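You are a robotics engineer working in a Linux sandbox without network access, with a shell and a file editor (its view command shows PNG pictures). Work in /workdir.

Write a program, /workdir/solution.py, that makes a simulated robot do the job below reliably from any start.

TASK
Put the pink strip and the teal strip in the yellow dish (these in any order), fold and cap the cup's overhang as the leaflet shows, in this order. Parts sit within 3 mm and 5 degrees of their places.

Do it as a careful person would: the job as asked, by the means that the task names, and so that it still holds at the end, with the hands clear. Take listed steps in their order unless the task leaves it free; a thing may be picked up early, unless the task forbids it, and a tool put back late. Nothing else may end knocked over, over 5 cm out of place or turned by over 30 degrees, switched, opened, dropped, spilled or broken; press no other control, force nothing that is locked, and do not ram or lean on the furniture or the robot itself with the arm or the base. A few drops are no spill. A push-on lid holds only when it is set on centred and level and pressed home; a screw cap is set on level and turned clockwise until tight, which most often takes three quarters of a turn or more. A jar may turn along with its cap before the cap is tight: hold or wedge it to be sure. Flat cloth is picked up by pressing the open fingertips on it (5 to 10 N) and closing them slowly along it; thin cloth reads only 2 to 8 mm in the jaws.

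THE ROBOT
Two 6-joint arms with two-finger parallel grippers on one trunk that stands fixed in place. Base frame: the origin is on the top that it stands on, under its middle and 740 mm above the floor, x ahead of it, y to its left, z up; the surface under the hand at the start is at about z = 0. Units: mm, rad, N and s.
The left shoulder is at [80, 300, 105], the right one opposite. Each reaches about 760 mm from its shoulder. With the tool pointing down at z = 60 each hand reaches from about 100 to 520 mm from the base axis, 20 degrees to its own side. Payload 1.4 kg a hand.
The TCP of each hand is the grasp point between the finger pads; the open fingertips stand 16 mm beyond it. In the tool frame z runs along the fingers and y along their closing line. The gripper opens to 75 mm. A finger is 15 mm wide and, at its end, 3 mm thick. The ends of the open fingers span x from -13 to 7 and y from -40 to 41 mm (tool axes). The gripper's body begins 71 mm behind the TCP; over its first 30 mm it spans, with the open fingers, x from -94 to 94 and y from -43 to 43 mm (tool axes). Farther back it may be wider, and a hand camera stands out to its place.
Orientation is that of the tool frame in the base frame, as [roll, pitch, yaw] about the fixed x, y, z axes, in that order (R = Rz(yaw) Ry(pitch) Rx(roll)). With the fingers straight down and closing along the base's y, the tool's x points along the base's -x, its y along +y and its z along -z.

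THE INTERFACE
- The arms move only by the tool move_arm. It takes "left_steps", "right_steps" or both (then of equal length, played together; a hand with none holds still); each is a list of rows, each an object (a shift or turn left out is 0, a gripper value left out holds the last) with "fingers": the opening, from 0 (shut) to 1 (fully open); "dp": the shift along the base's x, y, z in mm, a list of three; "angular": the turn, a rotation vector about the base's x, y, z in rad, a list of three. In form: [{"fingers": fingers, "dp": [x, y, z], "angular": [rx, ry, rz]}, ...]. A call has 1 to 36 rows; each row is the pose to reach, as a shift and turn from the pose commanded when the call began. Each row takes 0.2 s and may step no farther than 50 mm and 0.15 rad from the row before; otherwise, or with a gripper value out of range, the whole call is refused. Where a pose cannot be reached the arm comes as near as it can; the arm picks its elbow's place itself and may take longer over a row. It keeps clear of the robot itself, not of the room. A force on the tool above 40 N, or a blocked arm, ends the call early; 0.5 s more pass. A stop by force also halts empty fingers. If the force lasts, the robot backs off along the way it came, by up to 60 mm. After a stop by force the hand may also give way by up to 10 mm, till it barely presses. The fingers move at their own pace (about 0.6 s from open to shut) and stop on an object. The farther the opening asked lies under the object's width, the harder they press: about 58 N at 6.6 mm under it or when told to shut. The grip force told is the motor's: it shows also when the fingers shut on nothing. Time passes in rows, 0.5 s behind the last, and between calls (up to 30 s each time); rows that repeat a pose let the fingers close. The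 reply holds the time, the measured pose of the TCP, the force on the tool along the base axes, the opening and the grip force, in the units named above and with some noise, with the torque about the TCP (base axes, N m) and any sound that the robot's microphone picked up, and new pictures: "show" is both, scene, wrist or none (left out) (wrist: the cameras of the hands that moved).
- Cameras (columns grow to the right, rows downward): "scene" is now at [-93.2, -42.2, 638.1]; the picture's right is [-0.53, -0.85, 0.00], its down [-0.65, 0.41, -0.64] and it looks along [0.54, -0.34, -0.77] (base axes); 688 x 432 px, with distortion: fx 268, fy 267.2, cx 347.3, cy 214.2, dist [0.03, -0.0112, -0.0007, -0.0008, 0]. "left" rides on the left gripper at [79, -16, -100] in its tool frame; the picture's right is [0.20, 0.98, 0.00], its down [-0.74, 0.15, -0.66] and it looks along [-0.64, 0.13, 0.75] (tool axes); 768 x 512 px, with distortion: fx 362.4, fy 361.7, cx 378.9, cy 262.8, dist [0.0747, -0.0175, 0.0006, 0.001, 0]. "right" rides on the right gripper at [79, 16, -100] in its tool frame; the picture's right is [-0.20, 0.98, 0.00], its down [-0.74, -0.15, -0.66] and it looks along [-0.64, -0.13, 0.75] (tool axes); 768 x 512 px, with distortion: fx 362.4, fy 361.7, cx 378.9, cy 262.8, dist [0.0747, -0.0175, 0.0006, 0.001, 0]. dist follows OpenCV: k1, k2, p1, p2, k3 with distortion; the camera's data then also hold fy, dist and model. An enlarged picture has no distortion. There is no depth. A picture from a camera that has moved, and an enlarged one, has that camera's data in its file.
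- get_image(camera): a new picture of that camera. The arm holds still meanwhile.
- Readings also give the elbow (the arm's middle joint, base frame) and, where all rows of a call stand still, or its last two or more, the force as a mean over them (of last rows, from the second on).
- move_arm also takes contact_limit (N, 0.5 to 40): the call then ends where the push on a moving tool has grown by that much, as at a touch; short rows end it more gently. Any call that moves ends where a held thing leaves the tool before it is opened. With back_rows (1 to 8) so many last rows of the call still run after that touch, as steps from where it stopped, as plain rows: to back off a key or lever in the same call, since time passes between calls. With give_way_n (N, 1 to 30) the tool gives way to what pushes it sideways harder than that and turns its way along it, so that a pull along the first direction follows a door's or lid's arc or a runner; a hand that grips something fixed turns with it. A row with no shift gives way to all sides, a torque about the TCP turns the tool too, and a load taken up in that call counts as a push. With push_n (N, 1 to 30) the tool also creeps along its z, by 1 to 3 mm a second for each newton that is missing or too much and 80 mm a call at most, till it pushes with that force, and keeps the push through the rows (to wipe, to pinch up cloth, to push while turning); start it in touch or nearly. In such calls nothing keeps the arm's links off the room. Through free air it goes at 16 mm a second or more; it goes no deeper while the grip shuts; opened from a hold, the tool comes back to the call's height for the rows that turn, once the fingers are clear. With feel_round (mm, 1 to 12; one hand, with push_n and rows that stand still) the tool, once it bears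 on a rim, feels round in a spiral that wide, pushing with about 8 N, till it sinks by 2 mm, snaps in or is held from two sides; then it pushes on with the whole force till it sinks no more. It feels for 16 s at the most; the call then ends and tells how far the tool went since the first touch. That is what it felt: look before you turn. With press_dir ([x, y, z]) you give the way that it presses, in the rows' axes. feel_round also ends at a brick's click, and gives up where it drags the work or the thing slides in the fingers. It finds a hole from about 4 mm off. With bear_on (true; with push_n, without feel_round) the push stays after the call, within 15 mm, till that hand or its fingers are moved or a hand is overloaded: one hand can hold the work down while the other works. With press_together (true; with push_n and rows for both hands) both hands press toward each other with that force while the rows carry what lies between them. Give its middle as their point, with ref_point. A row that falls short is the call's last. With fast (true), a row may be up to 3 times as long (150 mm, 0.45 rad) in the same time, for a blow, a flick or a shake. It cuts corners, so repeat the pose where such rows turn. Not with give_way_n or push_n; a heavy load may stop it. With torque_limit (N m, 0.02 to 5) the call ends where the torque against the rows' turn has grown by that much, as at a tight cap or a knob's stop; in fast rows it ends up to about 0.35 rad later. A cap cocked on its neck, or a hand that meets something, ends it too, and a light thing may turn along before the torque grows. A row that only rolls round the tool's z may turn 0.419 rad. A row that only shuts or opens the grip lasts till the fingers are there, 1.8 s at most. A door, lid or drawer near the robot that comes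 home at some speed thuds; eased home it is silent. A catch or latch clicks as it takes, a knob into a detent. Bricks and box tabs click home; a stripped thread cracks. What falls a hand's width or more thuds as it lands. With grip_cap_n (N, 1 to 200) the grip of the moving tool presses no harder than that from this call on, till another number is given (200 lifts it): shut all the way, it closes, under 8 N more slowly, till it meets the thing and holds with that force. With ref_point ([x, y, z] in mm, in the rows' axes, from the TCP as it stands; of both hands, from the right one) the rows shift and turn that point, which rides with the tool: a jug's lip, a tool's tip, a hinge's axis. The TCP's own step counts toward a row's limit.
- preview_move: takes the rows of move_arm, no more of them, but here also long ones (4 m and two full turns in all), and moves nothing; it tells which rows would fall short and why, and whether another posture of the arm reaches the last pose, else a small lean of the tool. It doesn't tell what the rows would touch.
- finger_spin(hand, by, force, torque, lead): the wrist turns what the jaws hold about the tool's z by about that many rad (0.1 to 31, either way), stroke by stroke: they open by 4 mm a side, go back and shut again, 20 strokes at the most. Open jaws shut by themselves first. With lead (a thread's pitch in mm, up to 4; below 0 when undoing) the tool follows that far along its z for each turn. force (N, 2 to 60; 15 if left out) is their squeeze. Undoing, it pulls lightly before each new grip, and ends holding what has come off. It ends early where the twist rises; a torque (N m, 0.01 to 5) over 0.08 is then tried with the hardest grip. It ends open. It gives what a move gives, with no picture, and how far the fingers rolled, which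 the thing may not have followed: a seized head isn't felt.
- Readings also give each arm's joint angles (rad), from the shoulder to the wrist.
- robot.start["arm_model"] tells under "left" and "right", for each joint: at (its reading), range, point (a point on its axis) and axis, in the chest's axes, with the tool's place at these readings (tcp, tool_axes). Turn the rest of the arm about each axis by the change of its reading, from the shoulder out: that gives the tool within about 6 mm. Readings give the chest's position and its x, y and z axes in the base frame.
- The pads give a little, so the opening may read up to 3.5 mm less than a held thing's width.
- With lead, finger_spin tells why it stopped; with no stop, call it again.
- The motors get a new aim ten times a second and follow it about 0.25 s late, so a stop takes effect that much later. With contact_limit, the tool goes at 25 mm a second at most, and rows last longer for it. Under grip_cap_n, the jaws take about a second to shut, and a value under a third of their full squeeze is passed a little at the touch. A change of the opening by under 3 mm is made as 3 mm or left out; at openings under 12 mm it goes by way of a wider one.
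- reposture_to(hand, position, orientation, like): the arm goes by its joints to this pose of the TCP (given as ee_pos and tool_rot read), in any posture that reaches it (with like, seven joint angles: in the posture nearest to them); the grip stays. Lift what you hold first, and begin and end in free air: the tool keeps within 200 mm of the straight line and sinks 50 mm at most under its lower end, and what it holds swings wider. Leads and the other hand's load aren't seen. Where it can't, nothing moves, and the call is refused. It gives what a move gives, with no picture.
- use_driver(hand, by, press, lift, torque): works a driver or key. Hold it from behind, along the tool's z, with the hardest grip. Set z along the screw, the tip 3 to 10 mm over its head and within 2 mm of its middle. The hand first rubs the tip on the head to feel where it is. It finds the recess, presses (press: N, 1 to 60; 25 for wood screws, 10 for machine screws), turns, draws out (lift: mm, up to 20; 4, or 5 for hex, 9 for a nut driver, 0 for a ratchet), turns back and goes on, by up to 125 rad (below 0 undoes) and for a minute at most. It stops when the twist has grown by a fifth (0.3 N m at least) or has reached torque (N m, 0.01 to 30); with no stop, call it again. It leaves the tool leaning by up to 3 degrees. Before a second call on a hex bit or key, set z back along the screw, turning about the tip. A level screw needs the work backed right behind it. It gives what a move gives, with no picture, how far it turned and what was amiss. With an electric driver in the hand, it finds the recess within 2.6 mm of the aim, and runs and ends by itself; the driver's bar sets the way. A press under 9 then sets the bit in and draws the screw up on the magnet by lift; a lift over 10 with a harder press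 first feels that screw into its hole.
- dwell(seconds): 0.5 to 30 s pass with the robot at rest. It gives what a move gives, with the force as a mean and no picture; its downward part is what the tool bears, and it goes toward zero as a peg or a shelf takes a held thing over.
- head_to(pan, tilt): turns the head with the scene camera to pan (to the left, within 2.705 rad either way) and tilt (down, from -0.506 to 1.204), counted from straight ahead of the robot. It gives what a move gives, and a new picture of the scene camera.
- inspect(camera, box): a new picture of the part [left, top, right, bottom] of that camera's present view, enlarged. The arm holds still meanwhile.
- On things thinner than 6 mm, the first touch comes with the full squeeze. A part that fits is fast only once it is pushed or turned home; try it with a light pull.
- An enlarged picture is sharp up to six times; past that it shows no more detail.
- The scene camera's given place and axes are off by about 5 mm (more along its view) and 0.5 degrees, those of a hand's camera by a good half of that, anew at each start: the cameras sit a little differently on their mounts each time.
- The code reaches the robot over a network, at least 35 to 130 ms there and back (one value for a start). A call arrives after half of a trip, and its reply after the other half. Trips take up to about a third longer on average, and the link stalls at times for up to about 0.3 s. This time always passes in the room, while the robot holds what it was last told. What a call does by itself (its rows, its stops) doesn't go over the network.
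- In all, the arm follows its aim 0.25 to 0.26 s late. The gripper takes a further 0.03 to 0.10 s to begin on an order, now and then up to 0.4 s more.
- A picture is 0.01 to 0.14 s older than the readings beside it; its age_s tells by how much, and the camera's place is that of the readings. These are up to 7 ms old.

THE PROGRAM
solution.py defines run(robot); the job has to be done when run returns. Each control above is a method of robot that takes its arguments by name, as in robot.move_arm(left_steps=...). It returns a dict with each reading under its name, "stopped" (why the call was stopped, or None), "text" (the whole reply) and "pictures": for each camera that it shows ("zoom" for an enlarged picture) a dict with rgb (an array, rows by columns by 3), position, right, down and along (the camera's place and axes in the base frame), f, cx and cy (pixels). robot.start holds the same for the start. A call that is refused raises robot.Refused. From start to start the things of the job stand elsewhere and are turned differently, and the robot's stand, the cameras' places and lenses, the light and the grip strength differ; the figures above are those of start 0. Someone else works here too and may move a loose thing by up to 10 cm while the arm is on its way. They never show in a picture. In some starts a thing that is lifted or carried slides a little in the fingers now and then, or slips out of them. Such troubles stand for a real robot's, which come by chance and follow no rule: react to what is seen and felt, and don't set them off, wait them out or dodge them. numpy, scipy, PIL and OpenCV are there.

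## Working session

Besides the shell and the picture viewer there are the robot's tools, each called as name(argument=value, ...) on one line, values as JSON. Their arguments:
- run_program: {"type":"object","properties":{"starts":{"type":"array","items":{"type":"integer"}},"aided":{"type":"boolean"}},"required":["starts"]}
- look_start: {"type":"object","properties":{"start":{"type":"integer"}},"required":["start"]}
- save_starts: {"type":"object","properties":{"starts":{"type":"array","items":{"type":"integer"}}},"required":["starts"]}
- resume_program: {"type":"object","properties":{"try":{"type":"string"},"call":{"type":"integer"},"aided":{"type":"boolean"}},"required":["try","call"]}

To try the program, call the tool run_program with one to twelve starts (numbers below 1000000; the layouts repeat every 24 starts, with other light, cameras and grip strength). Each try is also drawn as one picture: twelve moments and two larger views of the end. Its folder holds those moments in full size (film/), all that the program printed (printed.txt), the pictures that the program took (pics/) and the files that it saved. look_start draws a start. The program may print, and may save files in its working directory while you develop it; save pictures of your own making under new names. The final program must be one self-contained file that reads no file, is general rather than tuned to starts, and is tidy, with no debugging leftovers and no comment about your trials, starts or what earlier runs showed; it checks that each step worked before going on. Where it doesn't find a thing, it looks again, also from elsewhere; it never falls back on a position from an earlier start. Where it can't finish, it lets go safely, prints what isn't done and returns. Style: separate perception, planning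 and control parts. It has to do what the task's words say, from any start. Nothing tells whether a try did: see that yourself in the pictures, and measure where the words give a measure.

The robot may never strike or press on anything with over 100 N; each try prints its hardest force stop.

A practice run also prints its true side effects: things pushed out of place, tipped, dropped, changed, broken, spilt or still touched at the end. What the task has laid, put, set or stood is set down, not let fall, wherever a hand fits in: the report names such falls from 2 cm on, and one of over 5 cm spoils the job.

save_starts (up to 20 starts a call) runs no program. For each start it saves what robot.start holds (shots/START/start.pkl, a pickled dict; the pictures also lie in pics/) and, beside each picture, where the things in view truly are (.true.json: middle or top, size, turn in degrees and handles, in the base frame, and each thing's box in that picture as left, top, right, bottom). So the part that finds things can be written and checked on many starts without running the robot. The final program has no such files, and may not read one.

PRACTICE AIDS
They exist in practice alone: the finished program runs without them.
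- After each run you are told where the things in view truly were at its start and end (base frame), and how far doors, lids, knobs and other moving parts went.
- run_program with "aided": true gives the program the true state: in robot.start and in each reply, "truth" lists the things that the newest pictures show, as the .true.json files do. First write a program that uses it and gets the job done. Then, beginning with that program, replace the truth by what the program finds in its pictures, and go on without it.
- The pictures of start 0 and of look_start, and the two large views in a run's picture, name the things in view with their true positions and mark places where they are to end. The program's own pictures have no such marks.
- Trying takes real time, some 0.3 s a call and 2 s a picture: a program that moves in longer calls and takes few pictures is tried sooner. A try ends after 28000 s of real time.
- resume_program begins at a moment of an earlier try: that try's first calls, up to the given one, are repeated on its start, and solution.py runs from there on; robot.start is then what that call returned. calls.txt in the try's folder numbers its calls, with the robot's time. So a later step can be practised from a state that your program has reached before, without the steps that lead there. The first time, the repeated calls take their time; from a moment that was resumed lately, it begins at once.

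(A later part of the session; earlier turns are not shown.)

run_program(starts=[132,137,138,120,121,122,124,125,126,127], aided=false)

```text
start 132: the program ran to its end; ended at 362 s after 159 calls; force stops 0; side effects: none; picture: runs/047_start132/film.png
truly, at the start (base frame, mm): pink strip middle [266.0, -208.0, 84.0], turned -20.0 degrees; dish top [675.0, -120.0, 12.0], turned 12.0 degrees; teal strip middle [281.0, -179.0, 82.0], turned 174.0 degrees; purple cup peg middle [475.0, -161.0, 91.0], turned -93.0 degrees; slim cup middle [267.0, -195.0, 50.0], turned -103.0 degrees; gold foot cap middle [755.0, -275.0, 14.0], turned 90.0 degrees; fifth vinyl tab middle [350.0, -224.0, 73.0], turned to -4.0 degrees (shut 90.0, open 0.0); sixth vinyl tab middle [347.0, -237.0, 60.0], turned to -4.0 degrees (shut 90.0, open 0.0); fourth vinyl tab middle [354.0, -205.0, 73.0], turned to -4.0 degrees (shut 90.0, open 0.0); seventh vinyl tab middle [347.0, -237.0, 41.0], turned to -4.0 degrees (shut 90.0, open 0.0); third vinyl tab middle [357.0, -192.0, 60.0], turned to -4.0 degrees (shut 90.0, open 0.0); eighth vinyl tab middle [350.0, -224.0, 27.0], turned to -4.0 degrees (shut 90.0, open 0.0); second vinyl tab middle [357.0, -192.0, 41.0], turned to -4.0 degrees (shut 90.0, open 0.0); first vinyl tab middle [354.0, -205.0, 27.0], turned to -4.0 degrees (shut 90.0, open 0.0); wooden cup rest middle [272.0, -196.0, 23.0], turned -13.0 degrees; leaflet middle [585.0, 144.0, 133.0], turned -15.0 degrees
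truly, at the end (base frame, mm): pink strip middle [669.0, -108.0, 15.0], turned -9.0 degrees; dish top [669.0, -111.0, 12.0], turned 13.0 degrees; teal strip middle [652.0, -115.0, 26.0], turned 49.0 degrees; purple cup peg middle [475.0, -161.0, 91.0], turned -93.0 degrees; slim cup middle [475.0, -160.0, 113.0], turned -78.0 degrees; gold foot cap middle [475.0, -160.0, 195.0], turned 103.0 degrees; leaflet middle [585.0, 144.0, 133.0], turned -15.0 degrees; wooden cup rest middle [272.0, -196.0, 23.0], turned -13.0 degrees
truly, parts that move: fifth vinyl tab turns from 90 (shut) to 0 (open) degrees: -4 at the start, -4 to 90 on the way, 90 at the end; sixth vinyl tab turns from 90 (shut) to 0 (open) degrees: -4 at the start, -4 to 90 on the way, 90 at the end; fourth vinyl tab turns from 90 (shut) to 0 (open) degrees: -4 at the start, -4 to 90 on the way, 90 at the end; seventh vinyl tab turns from 90 (shut) to 0 (open) degrees: -4 at the start, -4 to 90 on the way, 90 at the end; third vinyl tab turns from 90 (shut) to 0 (open) degrees: -4 at the start, -4 to 90 on the way, 90 at the end; eighth vinyl tab turns from 90 (shut) to 0 (open) degrees: -4 at the start, -4 to 90 on the way, 90 at the end; second vinyl tab turns from 90 (shut) to 0 (open) degrees: -4 at the start, -10 to 90 on the way, 90 at the end; first vinyl tab turns from 90 (shut) to 0 (open) degrees: -4 at the start, -8.4 to 90 on the way, 90 at the end
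done

start 137: the program ran to its end; ended at 412 s after 168 calls; force stops 0; side effects: none; picture: runs/047_start137/film.png
truly, at the start (base frame, mm): pink strip middle [214.0, -159.0, 84.0], turned -33.0 degrees; dish top [686.0, -109.0, 12.0], turned 1.0 degrees; teal strip middle [234.0, -135.0, 82.0], turned 161.0 degrees; purple cup peg middle [478.0, -127.0, 91.0], turned -56.0 degrees; slim cup middle [217.0, -146.0, 50.0], turned -116.0 degrees; gold foot cap middle [780.0, -254.0, 13.0], turned 178.0 degrees; leaflet middle [464.0, 115.0, 133.0], turned -2.0 degrees; wooden cup rest middle [222.0, -149.0, 23.0], turned -26.0 degrees; small pine board middle [687.0, -155.0, 4.0], turned 1.0 degrees; yellow dish middle [686.0, -109.0, 23.0], turned 1.0 degrees
truly, at the end (base frame, mm): dish top [685.0, -108.0, 12.0], turned 1.0 degrees; teal strip middle [681.0, -112.0, 26.0], turned 40.0 degrees; purple cup peg middle [478.0, -127.0, 91.0], turned -56.0 degrees; slim cup middle [479.0, -127.0, 113.0], turned -78.0 degrees; gold foot cap middle [479.0, -127.0, 195.0], turned -74.0 degrees; leaflet middle [464.0, 115.0, 133.0], turned -2.0 degrees; wooden cup rest middle [222.0, -149.0, 23.0], turned -26.0 degrees
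truly, parts that move: fourth vinyl tab turns from 90 (shut) to 0 (open) degrees: -4 at the start, -4 to 90 on the way, 90 at the end; fifth vinyl tab turns from 90 (shut) to 0 (open) degrees: -4 at the start, -4 to 90 on the way, 90 at the end; third vinyl tab turns from 90 (shut) to 0 (open) degrees: -4 at the start, -4 to 90 on the way, 90 at the end; sixth vinyl tab turns from 90 (shut) to 0 (open) degrees: -4 at the start, -5.9 to 90 on the way, 90 at the end; seventh vinyl tab turns from 90 (shut) to 0 (open) degrees: -4 at the start, -4 to 90 on the way, 90 at the end; first vinyl tab turns from 90 (shut) to 0 (open) degrees: -4 at the start, -4 to 90 on the way, 90 at the end; eighth vinyl tab turns from 90 (shut) to 0 (open) degrees: -4 at the start, -4 to 90 on the way, 90 at the end; second vinyl tab turns from 90 (shut) to 0 (open) degrees: -4 at the start, -4 to 90 on the way, 90 at the end
done

start 138: the program ran to its end; ended at 87 s after 40 calls; force stops 0; side effects: none; picture: runs/047_start138/film.png
truly, at the start (base frame, mm): pink strip middle [240.0, -224.0, 84.0], turned -15.0 degrees; dish top [660.0, -110.0, 12.0], turned 98.0 degrees; teal strip middle [252.0, -194.0, 82.0], turned 178.0 degrees; purple cup peg middle [474.0, -175.0, 91.0], turned -46.0 degrees; slim cup middle [239.0, -210.0, 50.0], turned -98.0 degrees; gold foot cap middle [606.0, -292.0, 11.0], turned 98.0 degrees; fourth vinyl tab middle [327.0, -214.0, 73.0], turned to -4.0 degrees (shut 90.0, open 0.0); wooden cup rest middle [244.0, -211.0, 23.0], turned -8.0 degrees; leaflet middle [535.0, 121.0, 133.0], turned 1.0 degrees; yellow dish middle [660.0, -110.0, 23.0], turned 98.0 degrees; small pine board middle [690.0, -162.0, 4.0],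 turned 0.0 degrees
truly, at the end (base frame, mm): pink strip middle [662.0, -126.0, 15.0], turned -59.0 degrees; dish top [660.0, -110.0, 12.0], turned 98.0 degrees; teal strip middle [251.0, -194.0, 81.0], turned 178.0 degrees; purple cup peg middle [474.0, -175.0, 91.0], turned -46.0 degrees; slim cup middle [238.0, -210.0, 50.0], turned -98.0 degrees; gold foot cap middle [606.0, -292.0, 11.0], turned 98.0 degrees; leaflet middle [535.0, 121.0, 133.0], turned 1.0 degrees; fourth vinyl tab middle [326.0, -213.0, 73.0], turned to -4.0 degrees (shut 90.0, open 0.0); fifth vinyl tab middle [324.0, -232.0, 73.0], turned to -4.0 degrees (shut 90.0, open 0.0); third vinyl tab middle [328.0, -200.0, 60.0], turned to -4.0 degrees (shut 90.0, open 0.0); wooden cup rest middle [244.0, -211.0, 23.0], turned -8.0 degrees; yellow dish middle [660.0, -110.0, 23.0], turned 98.0 degrees
truly, parts that move: fourth vinyl tab turns from 90 (shut) to 0 (open) degrees: -4 at the start, -4 to -4 on the way, -4 at the end; fifth vinyl tab turns from 90 (shut) to 0 (open) degrees: -4 at the start, -4 to -4 on the way, -4 at the end; third vinyl tab turns from 90 (shut) to 0 (open) degrees: -4 at the start, -4 to -4 on the way, -4 at the end; sixth vinyl tab turns from 90 (shut) to 0 (open) degrees: -4 at the start, -4 to -4 on the way, -4 at the end; seventh vinyl tab turns from 90 (shut) to 0 (open) degrees: -4 at the start, -4 to -4 on the way, -4 at the end
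Not done: the pink strip is lost

start 120: the program ran to its end; ended at 326 s after 140 calls; force stops 0; side effects: none; picture: runs/047_start120/film.png
truly, at the start (base frame, mm): pink strip middle [234.0, -199.0, 84.0], turned -21.0 degrees; dish top [731.0, -146.0, 12.0], turned -2.0 degrees; teal strip middle [250.0, -170.0, 82.0], turned 173.0 degrees; purple cup peg middle [489.0, -107.0, 91.0], turned 68.0 degrees; slim cup middle [235.0, -185.0, 50.0], turned -104.0 degrees; gold foot cap middle [670.0, -292.0, 14.0], turned 56.0 degrees; fourth vinyl tab middle [323.0, -198.0, 73.0], turned to -4.0 degrees (shut 90.0, open 0.0); first vinyl tab middle [323.0, -198.0, 27.0], turned to -4.0 degrees (shut 90.0, open 0.0); leaflet middle [484.0, 127.0, 133.0], turned 11.0 degrees; wooden cup rest middle [240.0, -187.0, 23.0], turned -14.0 degrees; small pine board middle [729.0, -192.0, 4.0], turned -2.0 degrees; yellow dish middle [731.0, -146.0, 23.0], turned -2.0 degrees
truly, at the end (base frame, mm): pink strip middle [725.0, -153.0, 15.0], turned -43.0 degrees; dish top [731.0, -146.0, 12.0], turned -2.0 degrees; teal strip middle [708.0, -148.0, 26.0], turned 43.0 degrees; purple cup peg middle [489.0, -107.0, 91.0], turned 68.0 degrees; slim cup middle [490.0, -107.0, 113.0], turned -68.0 degrees; gold foot cap middle [490.0, -106.0, 196.0], turned 80.0 degrees; leaflet middle [484.0, 127.0, 133.0], turned 11.0 degrees; wooden cup rest middle [240.0, -187.0, 23.0], turned -14.0 degrees
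truly, parts that move: fourth vinyl tab turns from 90 (shut) to 0 (open) degrees: -4 at the start, -4 to 90 on the way, 90 at the end; first vinyl tab turns from 90 (shut) to 0 (open) degrees: -4 at the start, -4 to 90 on the way, 90 at the end; fifth vinyl tab turns from 90 (shut) to 0 (open) degrees: -4 at the start, -4 to 90 on the way, 90 at the end; third vinyl tab turns from 90 (shut) to 0 (open) degrees: -4 at the start, -4 to 90 on the way, 90 at the end; sixth vinyl tab turns from 90 (shut) to 0 (open) degrees: -4 at the start, -4 to 90 on the way, 90 at the end; seventh vinyl tab turns from 90 (shut) to 0 (open) degrees: -4 at the start, -4 to 90 on the way, 90 at the end; eighth vinyl tab turns from 90 (shut) to 0 (open) degrees: -4 at the start, -4 to 90 on the way, 90 at the end; second vinyl tab turns from 90 (shut) to 0 (open) degrees: -4 at the start, -4 to 90 on the way, 90 at the end
done

start 121: the program ran to its end; ended at 330 s after 146 calls; force stops 0; side effects: none; picture: runs/047_start121/film.png
truly, at the start (base frame, mm): pink strip middle [212.0, -198.0, 84.0], turned -10.0 degrees; dish top [656.0, -134.0, 12.0], turned 23.0 degrees; teal strip middle [222.0, -167.0, 82.0], turned -176.0 degrees; purple cup peg middle [455.0, -161.0, 91.0], turned -88.0 degrees; slim cup middle [210.0, -185.0, 50.0], turned -93.0 degrees; gold foot cap middle [709.0, -284.0, 14.0], turned 63.0 degrees; fifth vinyl tab middle [298.0, -199.0, 73.0], turned to -4.0 degrees (shut 90.0, open 0.0); fourth vinyl tab middle [299.0, -180.0, 73.0], turned to -4.0 degrees (shut 90.0, open 0.0); leaflet middle [504.0, 175.0, 133.0], turned 8.0 degrees; wooden cup rest middle [216.0, -185.0, 23.0], turned -3.0 degrees; yellow dish middle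 [656.0, -134.0, 23.0], turned 23.0 degrees; small pine board middle [685.0, -170.0, 4.0], turned 7.0 degrees
truly, at the end (base frame, mm): pink strip middle [673.0, -111.0, 15.0], turned -16.0 degrees; dish top [656.0, -134.0, 12.0], turned 23.0 degrees; teal strip middle [639.0, -140.0, 26.0], turned 54.0 degrees; purple cup peg middle [455.0, -161.0, 91.0], turned -88.0 degrees; slim cup middle [456.0, -161.0, 113.0], turned -71.0 degrees; gold foot cap middle [456.0, -161.0, 196.0], turned 77.0 degrees; leaflet middle [504.0, 175.0, 133.0], turned 8.0 degrees; wooden cup rest middle [216.0, -185.0, 23.0], turned -3.0 degrees
truly, parts that move: fifth vinyl tab turns from 90 (shut) to 0 (open) degrees: -4 at the start, -4 to 90 on the way, 90 at the end; fourth vinyl tab turns from 90 (shut) to 0 (open) degrees: -4 at the start, -4.7 to 90 on the way, 90 at the end; third vinyl tab turns from 90 (shut) to 0 (open) degrees: -4 at the start, -4 to 90 on the way, 90 at the end; sixth vinyl tab turns from 90 (shut) to 0 (open) degrees: -4 at the start, -4 to 90 on the way, 90 at the end; seventh vinyl tab turns from 90 (shut) to 0 (open) degrees: -4 at the start, -4 to 90 on the way, 90 at the end; second vinyl tab turns from 90 (shut) to 0 (open) degrees: -4 at the start, -4 to 90 on the way, 90 at the end; eighth vinyl tab turns from 90 (shut) to 0 (open) degrees: -4 at the start, -4 to 90 on the way, 90 at the end; first vinyl tab turns from 90 (shut) to 0 (open) degrees: -4 at the start, -4 to 90 on the way, 90 at the end
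done

start 122: the program ran to its end; ended at 319 s after 139 calls; force stops 0; side effects: none; picture: runs/047_start122/film.png
truly, at the start (base frame, mm): pink strip middle [249.0, -175.0, 84.0], turned -3.0 degrees; dish top [677.0, -150.0, 12.0], turned -6.0 degrees; teal strip middle [255.0, -143.0, 82.0], turned -170.0 degrees; purple cup peg middle [456.0, -167.0, 91.0], turned -72.0 degrees; slim cup middle [246.0, -162.0, 50.0], turned -86.0 degrees; gold foot cap middle [592.0, -289.0, 14.0], turned -179.0 degrees; leaflet middle [410.0, 157.0, 133.0], turned 15.0 degrees; fifth vinyl tab middle [334.0, -166.0, 73.0], turned to -4.0 degrees (shut 90.0, open 0.0); fourth vinyl tab middle [333.0, -147.0, 73.0], turned to -4.0 degrees (shut 90.0, open 0.0); wooden cup rest middle [251.0, -161.0, 23.0], turned 4.0 degrees; small pine board middle [672.0, -195.0, 4.0], turned -6.0 degrees; yellow dish middle [677.0, -150.0, 23.0], turned -6.0 degrees
truly, at the end (base frame, mm): pink strip middle [684.0, -130.0, 15.0], turned -7.0 degrees; dish top [677.0, -150.0, 12.0], turned -6.0 degrees; teal strip middle [669.0, -155.0, 25.0], turned 31.0 degrees; purple cup peg middle [456.0, -167.0, 91.0], turned -72.0 degrees; slim cup middle [457.0, -166.0, 113.0], turned -72.0 degrees; gold foot cap middle [457.0, -166.0, 196.0], turned -162.0 degrees; leaflet middle [410.0, 157.0, 133.0], turned 15.0 degrees; wooden cup rest middle [251.0, -161.0, 23.0], turned 4.0 degrees
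truly, parts that move: fifth vinyl tab turns from 90 (shut) to 0 (open) degrees: -4 at the start, -4 to 90 on the way, 90 at the end; fourth vinyl tab turns from 90 (shut) to 0 (open) degrees: -4 at the start, -4 to 90 on the way, 90 at the end; sixth vinyl tab turns from 90 (shut) to 0 (open) degrees: -4 at the start, -4 to 90 on the way, 90 at the end; third vinyl tab turns from 90 (shut) to 0 (open) degrees: -4 at the start, -4 to 90 on the way, 90 at the end; seventh vinyl tab turns from 90 (shut) to 0 (open) degrees: -4 at the start, -4 to 90 on the way, 90 at the end; second vinyl tab turns from 90 (shut) to 0 (open) degrees: -4 at the start, -4 to 90 on the way, 90 at the end; eighth vinyl tab turns from 90 (shut) to 0 (open) degrees: -4 at the start, -4 to 90 on the way, 90 at the end; first vinyl tab turns from 90 (shut) to 0 (open) degrees: -4 at the start, -4 to 90 on the way, 90 at the end
done

start 124: the program ran to its end; ended at 371 s after 150 calls; force stops 0; side effects: none; picture: runs/047_start124/film.png
truly, at the start (base frame, mm): pink strip middle [262.0, -187.0, 84.0], turned 0.0 degrees; teal strip middle [266.0, -155.0, 82.0], turned -167.0 degrees; purple cup peg middle [507.0, -92.0, 91.0], turned 6.0 degrees; slim cup middle [258.0, -174.0, 50.0], turned -84.0 degrees; gold foot cap middle [734.0, -290.0, 14.0], turned -45.0 degrees; fifth vinyl tab middle [346.0, -174.0, 73.0], turned to -4.0 degrees (shut 90.0, open 0.0); fourth vinyl tab middle [344.0, -155.0, 73.0], turned to -4.0 degrees (shut 90.0, open 0.0); leaflet middle [447.0, 119.0, 133.0], turned -3.0 degrees; wooden cup rest middle [263.0, -174.0, 23.0], turned 6.0 degrees; small pine board middle [753.0, -182.0, 4.0], turned 5.0 degrees; yellow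 dish middle [748.0, -136.0, 23.0], turned 5.0 degrees
truly, at the end (base frame, mm): pink strip middle [737.0, -127.0, 15.0], turned -39.0 degrees; dish top [743.0, -118.0, 12.0], turned 3.0 degrees; teal strip middle [727.0, -124.0, 20.0], turned 49.0 degrees; purple cup peg middle [507.0, -92.0, 91.0], turned 6.0 degrees; slim cup middle [506.0, -93.0, 113.0], turned -68.0 degrees; gold foot cap middle [712.0, -262.0, 14.0], turned -51.0 degrees; fifth vinyl tab middle [492.0, -107.0, 197.0], turned to 75.2 degrees (shut 90.0, open 0.0); fourth vinyl tab middle [485.0, -93.0, 198.0], turned to 67.2 degrees (shut 90.0, open 0.0); sixth vinyl tab middle [506.0, -114.0, 198.0], turned to 63.1 degrees (shut 90.0, open 0.0); third vinyl tab middle [492.0, -78.0, 196.0], turned to 89.9 degrees (shut 90.0, open 0.0); seventh vinyl tab middle [520.0, -107.0, 196.0], turned to 90.0 degrees (shut 90.0, open 0.0); second vinyl tab middle [506.0, -71.0, 200.0], turned to 36.4 degrees (shut 90.0, open 0.0); eighth vinyl tab middle [529.0, -93.0, 200.0], turned to 20.8 degrees (shut 90.0, open 0.0); first vinyl tab middle [521.0, -79.0, 196.0], turned to 90.0 degrees (shut 90.0, open 0.0); leaflet middle [447.0, 119.0, 133.0], turned -3.0 degrees; wooden cup rest middle [263.0, -174.0, 23.0], turned 6.0 degrees
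truly, parts that move: fifth vinyl tab turns from 90 (shut) to 0 (open) degrees: -4 at the start, -4 to 75.2 on the way, 75.2 at the end; fourth vinyl tab turns from 90 (shut) to 0 (open) degrees: -4 at the start, -9.2 to 67.2 on the way, 67.2 at the end; sixth vinyl tab turns from 90 (shut) to 0 (open) degrees: -4 at the start, -4 to 63.1 on the way, 63.1 at the end; third vinyl tab turns from 90 (shut) to 0 (open) degrees: -4 at the start, -4 to 90 on the way, 89.9 at the end; seventh vinyl tab turns from 90 (shut) to 0 (open) degrees: -4 at the start, -4 to 90 on the way, 90 at the end; second vinyl tab turns from 90 (shut) to 0 (open) degrees: -4 at the start, -4 to 36.4 on the way, 36.4 at the end; eighth vinyl tab turns from 90 (shut) to 0 (open) degrees: -4 at the start, -4 to 20.8 on the way, 20.8 at the end; first vinyl tab turns from 90 (shut) to 0 (open) degrees: -4 at the start, -4 to 90 on the way, 90 at the end
Not done: not all tabs are folded

start 125: the program ran to its end; ended at 328 s after 142 calls; force stops 0; side effects: none; picture: runs/047_start125/film.png
truly, at the start (base frame, mm): pink strip middle [298.0, -219.0, 84.0], turned -16.0 degrees; dish top [741.0, -153.0, 12.0], turned -26.0 degrees; teal strip middle [311.0, -190.0, 82.0], turned 178.0 degrees; purple cup peg middle [492.0, -62.0, 91.0], turned -92.0 degrees; slim cup middle [298.0, -206.0, 50.0], turned -99.0 degrees; gold foot cap middle [615.0, -261.0, 14.0], turned 116.0 degrees; fifth vinyl tab middle [383.0, -229.0, 73.0], turned to -4.0 degrees (shut 90.0, open 0.0); sixth vinyl tab middle [381.0, -243.0, 60.0], turned to -4.0 degrees (shut 90.0, open 0.0); fourth vinyl tab middle [386.0, -210.0, 73.0], turned to -4.0 degrees (shut 90.0, open 0.0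); seventh vinyl tab middle [381.0, -243.0, 41.0], turned to -4.0 degrees (shut 90.0, open 0.0); third vinyl tab middle [388.0, -197.0, 60.0], turned to -4.0 degrees (shut 90.0, open 0.0); wooden cup rest middle [303.0, -207.0, 23.0], turned -9.0 degrees; leaflet middle [442.0, 121.0, 133.0], turned 0.0 degrees; small pine board middle [721.0, -195.0, 4.0], turned -26.0 degrees; yellow dish middle [741.0, -153.0, 23.0], turned -26.0 degrees
truly, at the end (base frame, mm): pink strip middle [731.0, -178.0, 15.0], turned -48.0 degrees; dish top [741.0, -153.0, 12.0], turned -26.0 degrees; teal strip middle [725.0, -141.0, 26.0], turned 113.0 degrees; purple cup peg middle [492.0, -62.0, 91.0], turned -92.0 degrees; slim cup middle [492.0, -61.0, 113.0], turned -63.0 degrees; gold foot cap middle [492.0, -61.0, 195.0], turned 140.0 degrees; leaflet middle [442.0, 121.0, 133.0], turned 0.0 degrees; wooden cup rest middle [303.0, -207.0, 23.0], turned -9.0 degrees
truly, parts that move: fifth vinyl tab turns from 90 (shut) to 0 (open) degrees: -4 at the start, -4 to 90 on the way, 90 at the end; sixth vinyl tab turns from 90 (shut) to 0 (open) degrees: -4 at the start, -4 to 90 on the way, 90 at the end; fourth vinyl tab turns from 90 (shut) to 0 (open) degrees: -4 at the start, -4 to 90 on the way, 90 at the end; seventh vinyl tab turns from 90 (shut) to 0 (open) degrees: -4 at the start, -4 to 90 on the way, 90 at the end; third vinyl tab turns from 90 (shut) to 0 (open) degrees: -4 at the start, -4 to 90 on the way, 90 at the end; second vinyl tab turns from 90 (shut) to 0 (open) degrees: -4 at the start, -4 to 90 on the way, 90 at the end; eighth vinyl tab turns from 90 (shut) to 0 (open) degrees: -4 at the start, -4 to 90 on the way, 90 at the end; first vinyl tab turns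 from 90 (shut) to 0 (open) degrees: -4 at the start, -4 to 90 on the way, 90 at the end
done

start 126: the program ran to its end; ended at 375 s after 172 calls; force stops 0; side effects: none; picture: runs/047_start126/film.png
truly, at the start (base frame, mm): pink strip middle [226.0, -161.0, 84.0], turned -17.0 degrees; dish top [700.0, -131.0, 12.0], turned 4.0 degrees; teal strip middle [239.0, -132.0, 82.0], turned 176.0 degrees; purple cup peg middle [490.0, -149.0, 91.0], turned -178.0 degrees; slim cup middle [226.0, -148.0, 50.0], turned -101.0 degrees; gold foot cap middle [640.0, -290.0, 14.0], turned -32.0 degrees; sixth vinyl tab middle [308.0, -187.0, 60.0], turned to -4.0 degrees (shut 90.0, open 0.0); fifth vinyl tab middle [310.0, -174.0, 73.0], turned to -4.0 degrees (shut 90.0, open 0.0); fourth vinyl tab middle [314.0, -155.0, 73.0], turned to -4.0 degrees (shut 90.0, open 0.0); wooden cup rest middle [231.0, -149.0, 23.0], turned -11.0 degrees; leaflet middle [537.0, 171.0, 133.0], turned -19.0 degrees; small pine board middle [703.0, -176.0, 4.0], turned 4.0 degrees; yellow dish middle [700.0, -131.0, 23.0], turned 4.0 degrees
truly, at the end (base frame, mm): dish top [700.0, -131.0, 12.0], turned 4.0 degrees; teal strip middle [692.0, -129.0, 26.0], turned 42.0 degrees; purple cup peg middle [490.0, -149.0, 91.0], turned -178.0 degrees; slim cup middle [491.0, -149.0, 113.0], turned -67.0 degrees; gold foot cap middle [491.0, -149.0, 195.0], turned -13.0 degrees; leaflet middle [537.0, 171.0, 133.0], turned -19.0 degrees; wooden cup rest middle [231.0, -149.0, 23.0], turned -11.0 degrees
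truly, parts that move: sixth vinyl tab turns from 90 (shut) to 0 (open) degrees: -4 at the start, -4 to 90 on the way, 90 at the end; fifth vinyl tab turns from 90 (shut) to 0 (open) degrees: -4 at the start, -4 to 90 on the way, 90 at the end; fourth vinyl tab turns from 90 (shut) to 0 (open) degrees: -4 at the start, -4 to 90 on the way, 90 at the end; third vinyl tab turns from 90 (shut) to 0 (open) degrees: -4 at the start, -4 to 90 on the way, 90 at the end; seventh vinyl tab turns from 90 (shut) to 0 (open) degrees: -4 at the start, -4 to 90 on the way, 90 at the end; eighth vinyl tab turns from 90 (shut) to 0 (open) degrees: -4 at the start, -4 to 90 on the way, 90 at the end; second vinyl tab turns from 90 (shut) to 0 (open) degrees: -4 at the start, -4 to 90 on the way, 90 at the end; first vinyl tab turns from 90 (shut) to 0 (open) degrees: -4 at the start, -4 to 90 on the way, 90 at the end
done

start 127: the program ran to its end; ended at 315 s after 138 calls; force stops 0; side effects: none; picture: runs/047_start127/film.png
truly, at the start (base frame, mm): pink strip middle [275.0, -193.0, 84.0], turned -8.0 degrees; dish top [742.0, -141.0, 12.0], turned 178.0 degrees; purple cup peg middle [508.0, -77.0, 91.0], turned -4.0 degrees; slim cup middle [273.0, -180.0, 50.0], turned -91.0 degrees; gold foot cap middle [654.0, -266.0, 14.0], turned -45.0 degrees; sixth vinyl tab middle [360.0, -205.0, 60.0], turned to -4.0 degrees (shut 90.0, open 0.0); fifth vinyl tab middle [360.0, -191.0, 73.0], turned to -4.0 degrees (shut 90.0, open 0.0); seventh vinyl tab middle [360.0, -205.0, 41.0], turned to -4.0 degrees (shut 90.0, open 0.0); fourth vinyl tab middle [361.0, -172.0, 73.0], turned to -4.0 degrees (shut 90.0, open 0.0); third vinyl tab middle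 [361.0, -158.0, 60.0], turned to -4.0 degrees (shut 90.0, open 0.0); first vinyl tab middle [361.0, -172.0, 27.0], turned to -4.0 degrees (shut 90.0, open 0.0); second vinyl tab middle [361.0, -158.0, 41.0], turned to -4.0 degrees (shut 90.0, open 0.0); leaflet middle [433.0, 140.0, 133.0], turned 11.0 degrees; wooden cup rest middle [278.0, -180.0, 23.0], turned -1.0 degrees; yellow dish middle [742.0, -141.0, 23.0], turned 178.0 degrees; small pine board middle [768.0, -196.0, 4.0], turned -9.0 degrees
truly, at the end (base frame, mm): pink strip middle [734.0, -148.0, 15.0], turned -43.0 degrees; dish top [742.0, -141.0, 12.0], turned 178.0 degrees; purple cup peg middle [508.0, -77.0, 91.0], turned -4.0 degrees; slim cup middle [509.0, -77.0, 113.0], turned -63.0 degrees; gold foot cap middle [510.0, -77.0, 196.0], turned -23.0 degrees; leaflet middle [433.0, 140.0, 133.0], turned 11.0 degrees; wooden cup rest middle [278.0, -180.0, 23.0], turned -1.0 degrees
truly, parts that move: sixth vinyl tab turns from 90 (shut) to 0 (open) degrees: -4 at the start, -4 to 90 on the way, 90 at the end; fifth vinyl tab turns from 90 (shut) to 0 (open) degrees: -4 at the start, -4 to 90 on the way, 90 at the end; seventh vinyl tab turns from 90 (shut) to 0 (open) degrees: -4 at the start, -4 to 90 on the way, 90 at the end; fourth vinyl tab turns from 90 (shut) to 0 (open) degrees: -4 at the start, -4 to 90 on the way, 90 at the end; third vinyl tab turns from 90 (shut) to 0 (open) degrees: -4 at the start, -4 to 90 on the way, 90 at the end; first vinyl tab turns from 90 (shut) to 0 (open) degrees: -4 at the start, -4 to 90 on the way, 90 at the end; second vinyl tab turns from 90 (shut) to 0 (open) degrees: -4 at the start, -4 to 90 on the way, 90 at the end; eighth vinyl tab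 turns from 90 (shut) to 0 (open) degrees: -4 at the start, -4 to 90 on the way, 90 at the end
done
```

```bash
cd /workdir && ls runs | tail -15 && ls runs/047_start138 && tail -30 runs/047_start138/log.txt | cut -c1-220
```

```text
046_start111
046_start113
046_start114
046_start115
046_start99
047_start120
047_start121
047_start122
047_start124
047_start125
047_start126
047_start127
047_start132
047_start137
047_start138
calls.txt
film
film.png
log.txt
pics
printed.txt
shots.pkl
solution.py
state_pick_strip_pink_38.pkl
state_pick_strip_pink_9.pkl
state_put_strip_pink_22.pkl
  > go
      #25 t59 r25 p [635.1 -75.8  71.7] w 0.6/57 F [-4. -2. -0.] off [0.2 0.2 0.8] dq [ 0 -1  2 -3 -1 -1]
    pic 11 #26 pink(0.1,0.6) 
      #27 t60 r2 p [634.5 -75.4  69. ] w 0.6/56 F [-0. -1.  1.] off [0.3 0.2 1.8] dq [ 0 -3  2 -3 -1 -2]
      #28 t63 r8 p [631.2 -77.   30.2] w 0.6/57 F [-1. -1.  0.] off [0.4 0.3 1.4] dq [ 0  0 -4  3 -1 -1]
      #29 t64 r4 p [630.5 -77.8  28.1] w 13.6/0 F [ 1.  1. -1.] off [-0.3 -0.5 -0.7] dq [-1 -1  2 -1 -1 -2]
      #30 t66 r7 p [634.7 -75.3  94.9] w 13.6/0 F [-8. -4. -2.] off [-0.4 -0.1 -1. ] dq [ 0 -1  5 -3 -1 -1]
  > shows_in_dish pink
   > go
      #31 t73 r28 p [ 602.6 -108.6  106.3] w 13.6/0 F [-3.  0. -2.] off [-0.3  0.  -1.1] dq [ 1  2 -3  3  3 -3]
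    pic 12 #32 dish(2.0,0.3) 
   > go
      #33 t75 r6 p [587.3 -58.2 123.7] w 13.6/0 F [-8. -3. -3.] off [-0.3 -0.2 -1. ] dq [ 0  1 -1  1  1 -3]
    pic 13 #34 dish(3.0,0.2) 
   > go
      #35 t78 r9 p [ 623.7 -160.7   81. ] w 13.6/0 F [-1.  1.  1.] off [ 0.2 -0.3  0.5] dq [ 0  1 -3  3  2 -1]
    pic 14 #36 
   > go
      #37 t83 r15 p [513.5 -73.7 209.2] w 13.6/0 F [4. 1. 2.] off [ 1.2 -0.   0.3] dq [-1  2 -4  1 -1  2]
    pic 15 #38 cap(3.3,0.3) dish(3.5,0.5) peg(2.5,0.4) 
  < shows_in_dish False
 < put_strip False
CHECKPOINT pick_strip_pink_38 38
 > pick_strip pink
> withdraw
 > go
      #39 t87 r15 p [ 345.5 -155.7  317.6] w 13.6/0 F [1. 1. 2.] off [ 0.3  0.1 -0.6] dq [ 0  2 -1  1  0 -2]
    pic 16 #40 cap(2.2,0.4) dish(2.4,0.2) peg(2.4,0.1) rest(2.5,0.1) cup(2.5,0.1) teal(2.3,0.1) 
GIVEUP the pink strip is lost
END {}
```

```bash
cd /workdir && cat src/i_job.py
```

```text
# ================================================================ the job

SEARCH_SPOTS = ((450, 20), (230, 25), (680, 10), (700, 22), (330, 15), (580, 0), (200, 50), (520, 30), (760, 5))  # range, bearing
TRIES = 4


class Job:
    def __init__(self, robot):
        self.arm = Arm(robot)
        self.white = white_of(robot.start["pictures"]["right"], self.world.pose("camera"))
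        self.picture = Picture(robot.start["pictures"]["right"], self.white)

    @property
    def world(self):
        return self.arm.world

    # ---- looking

    def look(self, wanted=None):
        """Take a picture into the belief, and tell the things that it showed."""
        self.picture = Picture(self.arm.shoot(), self.white)
        self.arm.world, self.seen, self.missed = observed(self.world, self.picture, wanted)
        return self.seen

    def go(self, pose, opening=None):
        """Travel to a pose, setting the fingers on the way."""
        for _ in range(3):
            if self.arm.travel(pose, Space(self.world, max(self.world.opening, opening or 0)), opening):
                return True
        return False

    def view(self, target, distance, wanted=None):
        """Look at a point from about this distance."""
        for pose in itertools.islice(Space(self.world, self.world.opening).viewpoints(target, distance), 3):
            if self.go(pose):
                return self.look(wanted)
        return set()

    def search(self, name):
        """Look over the table till a thing shows."""
        spots = [ARM_BASE + reach * heading(angle * DEG) for reach, angle in SEARCH_SPOTS]
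        if name in self.world.frames:
            spots.insert(0, self.world.pose(name).p)
        if not any(name in self.view(spot, distance, name) for distance in (440, 330) for spot in spots):
            raise GiveUp(f"the {name} is nowhere to be seen")

    def examine(self, name, distance):
        """Make sure from nearby where a thing is."""
        for attempt in range(TRIES):
            middle = self.world.pose(name)(np.vstack(PIECES[name]).mean(axis=0))
            if name in self.view(middle, distance + 25 * attempt, name):
                return
            self.search(name)
        raise GiveUp(f"the {name} cannot be made out from nearby")

    def learn_print(self):
        """With the cup's pose known, learn its print afresh, unless the last picture bore it out."""
        if "cup" not in self.seen:
            remember_print(self.world, self.picture, afresh=True)

    def survey(self):
        """Find how the camera sits on the hand, rise straight up, and find the things."""
        self.arm.world = observed(with_fingertips(self.world, self.picture), self.picture)[0]
        start, space = self.arm.tool, Space(self.world, FULL_OPENING)
        for height in np.linspace(start.p[2], 290, 4)[1:]:
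            poses = [Pose([*start.p[:2], height], tool_axes(0, lean)) for lean in degrees(0, 80, 5)]
            self.arm.slide([next(pose for pose in poses if space.joints(pose) is not None)], step=25)
        self.picture = Picture(self.arm.shoot(), self.white)
        self.arm.world = observed(with_fingertips(self.world, self.picture), self.picture)[0]
        self.arm.grip(STRIP_OPENING)
        for reach, angle in SEARCH_SPOTS[:3]:
            self.view(ARM_BASE + reach * heading(angle * DEG), 440)
        for name in ("peg", "rest", "dish", "cap"):
            if name not in self.world.frames:
                self.search(name)

    # ---- taking things

    def reach(self, name, grasp, opening, standoffs):
        """Bring the open fingers to a grasp (in a thing's frame), looking again at each standoff on the way in."""
        def goal(standoff):
            return backed(self.world.pose(name) * grasp, standoff)

        if not self.go(goal(standoffs[0]), opening):
            return False
        for standoff in (*standoffs, 0, 0, 0):
            expected = goal(0)
            if not self.look(name) & {name, *self.world.chain(name)[1:2]} or expected.gap(goal(0))[0] > 20:
                break
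            if self.arm.tool.gap(goal(0))[0] < 2.2:
                return True
            if not self.arm.settle(goal(standoff), 3 if standoff else 1.5, step=6):
                break
        else:
            return True
        self.back_off(standoffs[0])
        return False

    def back_off(self, distance):
        """Draw the hand back along its fingers, or else upward."""
        space, tool = Space(self.world, self.world.opening), self.arm.tool
        poses = (backed(tool, distance), backed(tool, distance / 2).shifted(distance / 2 * UP), raised(tool, distance))
        self.arm.slide([next((pose for pose in poses if space.joints(pose) is not None), poses[-1])])

    def take(self, name, grasp, opening, standoffs, squeeze):
        """Grasp a thing. If the fingers miss it, open them and draw back."""
        if grasp is None or not self.reach(name, grasp, opening, standoffs):
            return False
        if not self.arm.seize(name, grasp.p, squeeze):
            self.arm.grip(opening)
            self.back_off(standoffs[0])
        return self.arm.load is not None

    def move(self, name, pick, put):
        """Pick a thing up and put it in its place, trying each again where it fails."""
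        for _ in range(3 * TRIES):
            try:
                if (self.arm.load or pick(name)) and put(name):
                    return
            except Dropped:
                self.recover(name)
        raise GiveUp(f"the {name} could not be put in its place")

    def recover(self, name):
        """Find out where a thing went that slipped from the fingers."""
        below = self.world.pose(name).p * [1, 1, 0]
        self.arm.release(FULL_OPENING)
        self.world.forget(name)
        if name == "cap":
            self.world.place(name, None, Pose(below + BOARD_TOP * UP), FIRST_SPREAD[name])
        elif name == "cup":
            self.world.place(name, "rest", CUP_ON_REST, spread((0.5, 0.5, 8), (0.3, 0.3, 15)))
            self.examine("rest", 270)
            if name not in self.seen:
                raise GiveUp("the cup slipped from the fingers and is not back on its rest")

    def withdraw(self):
        """Put back what the hand may still hold, and take the hand well away from all things."""
        with contextlib.suppress(Dropped):
            if self.arm.load and self.go(raised(self.arm.source, 40)):
                self.arm.slide([self.arm.source], contact_limit=10)
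                self.world.rehang(self.arm.load, None, spread(5, 5))
                self.arm.release(min(self.world.opening + 20, FULL_OPENING))
                self.back_off(50)
            if "peg" in self.world.frames:
                self.view(self.world.pose("peg")(PEG_TOP * UP), 320)

    # ---- the strips

    def pick_strip(self, name):
        if name not in self.world.frames:
            raise GiveUp(f"the {name} strip is lost")
        self.examine("rest", 270)
        self.learn_print()
        if not self.take(name, next(strip_holds(Space(self.world, STRIP_OPENING), name), None), STRIP_OPENING, (35, 14), 200):
            return False
        self.arm.slide([self.arm.tool.shifted(30 * UP)], step=8)
        self.look()
        return True

    def put_strip(self, name):
        self.examine("dish", 330)
        expected, place = self.world.pose("dish"), strip_place(Space(self.world, 14), name)
        if place is None or not self.go(raised(place, 45)):
            return False
        self.look()
        place = strip_place(Space(self.world, 14), name, place)
        if "dish" in self.missed or expected.gap(self.world.pose("dish"))[0] > 25 or place is None:
            return False
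        if not (self.arm.slide([raised(place, 40)]) and self.arm.settle(place, 3, step=6)):
            self.arm.slide([raised(place, 45)])
            return False
        self.arm.release(14)
        self.world.forget(name)
        self.arm.slide([raised(place, 70)])
        return self.shows_in_dish(name)

    def shows_in_dish(self, name):
        dish = self.world.pose("dish")
        views = (self.view(dish((along, 0, 0)), distance, "dish") for along, distance in ((0, 300), (-50, 260), (50, 260), (0, 380)))
        return any("dish" in seen and lies_in_dish(self.world, self.picture, name) for seen in views)

    # ---- the cup

    def pick_cup(self, name):
        for distance in (400, 460, 340):
            if "board" not in self.world.frames and cap_spare_reach(self.world) < 15:
                self.view(self.world.pose("cap").p, distance, "board")
        self.examine("rest", 270)
        self.learn_print()
        away = 5 * self.world.pose("cup").R[:, 2]
        if not self.take(name, next(cup_holds(Space(self.world, FULL_OPENING)), None), FULL_OPENING, (55, 25), 200):
            return False
        self.arm.slide([self.arm.tool.shifted(35 * UP + away)], step=8)
        self.look()
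        return True

    def rake_cap(self):
        """Where the cap lies too far for the fingers, draw it nearer with the mouth of the held cup."""
        for deeper in (1, 3, 5, 7):
            self.examine("cap", 280)
            shift = cap_shift(self.world)
            way = None if shift is None else rake_way(Space(self.world, self.world.opening), shift, deeper)
            if way is None:
                return
            if self.go(way[0]):
                self.arm.settle(way[0])
                self.arm.slide(way[1:], step=5)
                self.world.place("cap", None, self.world.pose("cap").shifted(shift), spread((15, 15, 3), (8, 8, 0)))

    def put_cup(self, name):
        if "board" in self.world.frames and cap_spare_reach(self.world) < 15:
            self.rake_cap()
        space = Space(self.world, self.world.opening)
        turn = turn_at_peg(space, self.world.frames[name][1], CUP_WAY)
        if turn is None:
            raise GiveUp("the peg is out of reach")

        def at(height):
            return over_peg(self.world, self.world.frames[name][1], turn, height)

        view = next(peg_views(space, turn), None)
        if view is None or not self.go(view) or "peg" not in self.look("peg"):
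            self.examine("peg", 330)
        if not self.go(at(CUP_WAY[0])):
            return False
        self.look()
        self.arm.settle(at(CUP_WAY[0]))
        self.arm.slide([at(height) for height in CUP_WAY[1:]], contact_limit=10)
        self.look()
        cup = self.world.pose("cup")
        if cup.p[2] > CUP_ON_PEG + 25:
            self.arm.slide([at(height) for height in CUP_WAY[::-1] if height > cup.p[2]])
            return False
        self.arm.release(FULL_OPENING)
        seat = Pose(self.world.pose("peg").p + CUP_ON_PEG * UP, turn_onto(cup.R[:, 2], UP) @ cup.R)
        self.world.place("cup", "peg", self.world.pose("peg").inv() * seat, spread((1.2, 1.2, 0.2), (0.6, 0.6, 2)))
        self.back_off(70)
        self.look()
        self.learn_print()
        return True

    # ---- the tabs

    def fold_tab(self, angle, axes, deeper):
        """Push a tab over and press it flat. False if it is not heard to click."""
        clicks = self.arm.sounds.count("click")
        self.arm.slide(tab_stroke(self.world.pose("cup"), angle, axes)[:1])
        self.look()
        self.arm.slide(tab_stroke(self.world.pose("cup"), angle, axes, deeper), step=4)
        return self.arm.sounds.count("click") > clicks

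    def fold_tabs(self):
        axes = folding_axes(Space(self.world, 0))
        if axes is None or not self.go(tab_stroke(self.world.pose("cup"), 0, axes)[-1].shifted(15 * UP), 0):
            raise GiveUp("the tabs are out of reach")
        self.arm.sounds, standing = [], [*TAB_ANGLES[::2], *TAB_ANGLES[1::2]]
        for deeper in (0, 2, 4):
            standing = [angle for angle in standing if not self.fold_tab(angle, axes, deeper)]
            if self.arm.sounds.count("click") >= len(TAB_ANGLES):
                return
        raise GiveUp("not all tabs are folded")

    # ---- the cap

    def pick_cap(self, name):
        self.examine(name, 240)
        if not self.take(name, next(cap_holds(Space(self.world, CAP_OPENING)), None), CAP_OPENING, (40, 18), 25):
            return False
        self.arm.slide([raised(self.arm.tool, 40)], step=8)
        self.look()
        return True

    def put_cap(self, name):
        turn = turn_at_peg(Space(self.world, self.world.opening), self.world.frames[name][1], CAP_WAY)
        if turn is None:
            raise GiveUp("the cup is out of reach")

        def at(height):
            aside = (self.world.pose("cup")(CUP_HALF * UP) - self.world.pose("peg").p) * [1, 1, 0]
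            return over_peg(self.world, self.world.frames[name][1], turn, FOOT_HEIGHT + height).shifted(aside)

        if not self.go(at(20)):
            return False
        if "cup" not in self.look():
            self.learn_print()
            return False
        for height in (9, 4):
            if not self.arm.settle(at(height), 1.3, step=4):
                return False
            self.look()
        self.arm.sounds = []
        self.arm.slide([at(-CAP_SKIRT - 1)], step=2)
        self.arm.release(FULL_OPENING)
        self.world.rehang(name, "cup", spread((3, 3, 2), (6, 6, 0)))
        self.back_off(50)
        return self.press_cap()

    def press_cap(self):
        """Press the cap home with the closed fingertips, if it lies centred and level. False unless it snaps."""
        for force in CAP_FORCES:
            pose = cap_press(Space(self.world, 0))
            if pose is None or not self.go(pose.shifted(25 * UP), 0):
                break
            if not ("cap" in self.look() and cap_seated(self.world) or "snap" in self.arm.sounds):
                break
            pose = cap_press(Space(self.world, 0)) or pose
            self.arm.slide([pose.shifted(8 * UP), pose], step=4)
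            self.arm.press(pose, force)
            self.arm.slide([pose.shifted(25 * UP)])
            if "snap" in self.arm.sounds:
                return True
        return False


def run(robot):
    job = Job(robot)
    steps = {"finding the things": job.survey,
             "the pink strip into the dish": lambda: job.move("pink", job.pick_strip, job.put_strip),
             "the teal strip into the dish": lambda: job.move("teal", job.pick_strip, job.put_strip),
             "the cup onto the peg": lambda: job.move("cup", job.pick_cup, job.put_cup),
             "folding the tabs": job.fold_tabs,
             "the cap onto the cup": lambda: job.move("cap", job.pick_cap, job.put_cap)}
    try:
        for label in list(steps):
            steps[label]()
            del steps[label]
    except (GiveUp, robot.Refused) as reason:
        print(f"Stopped: {reason}. Not done: {'; '.join(steps)}.")
    job.withdraw()
```

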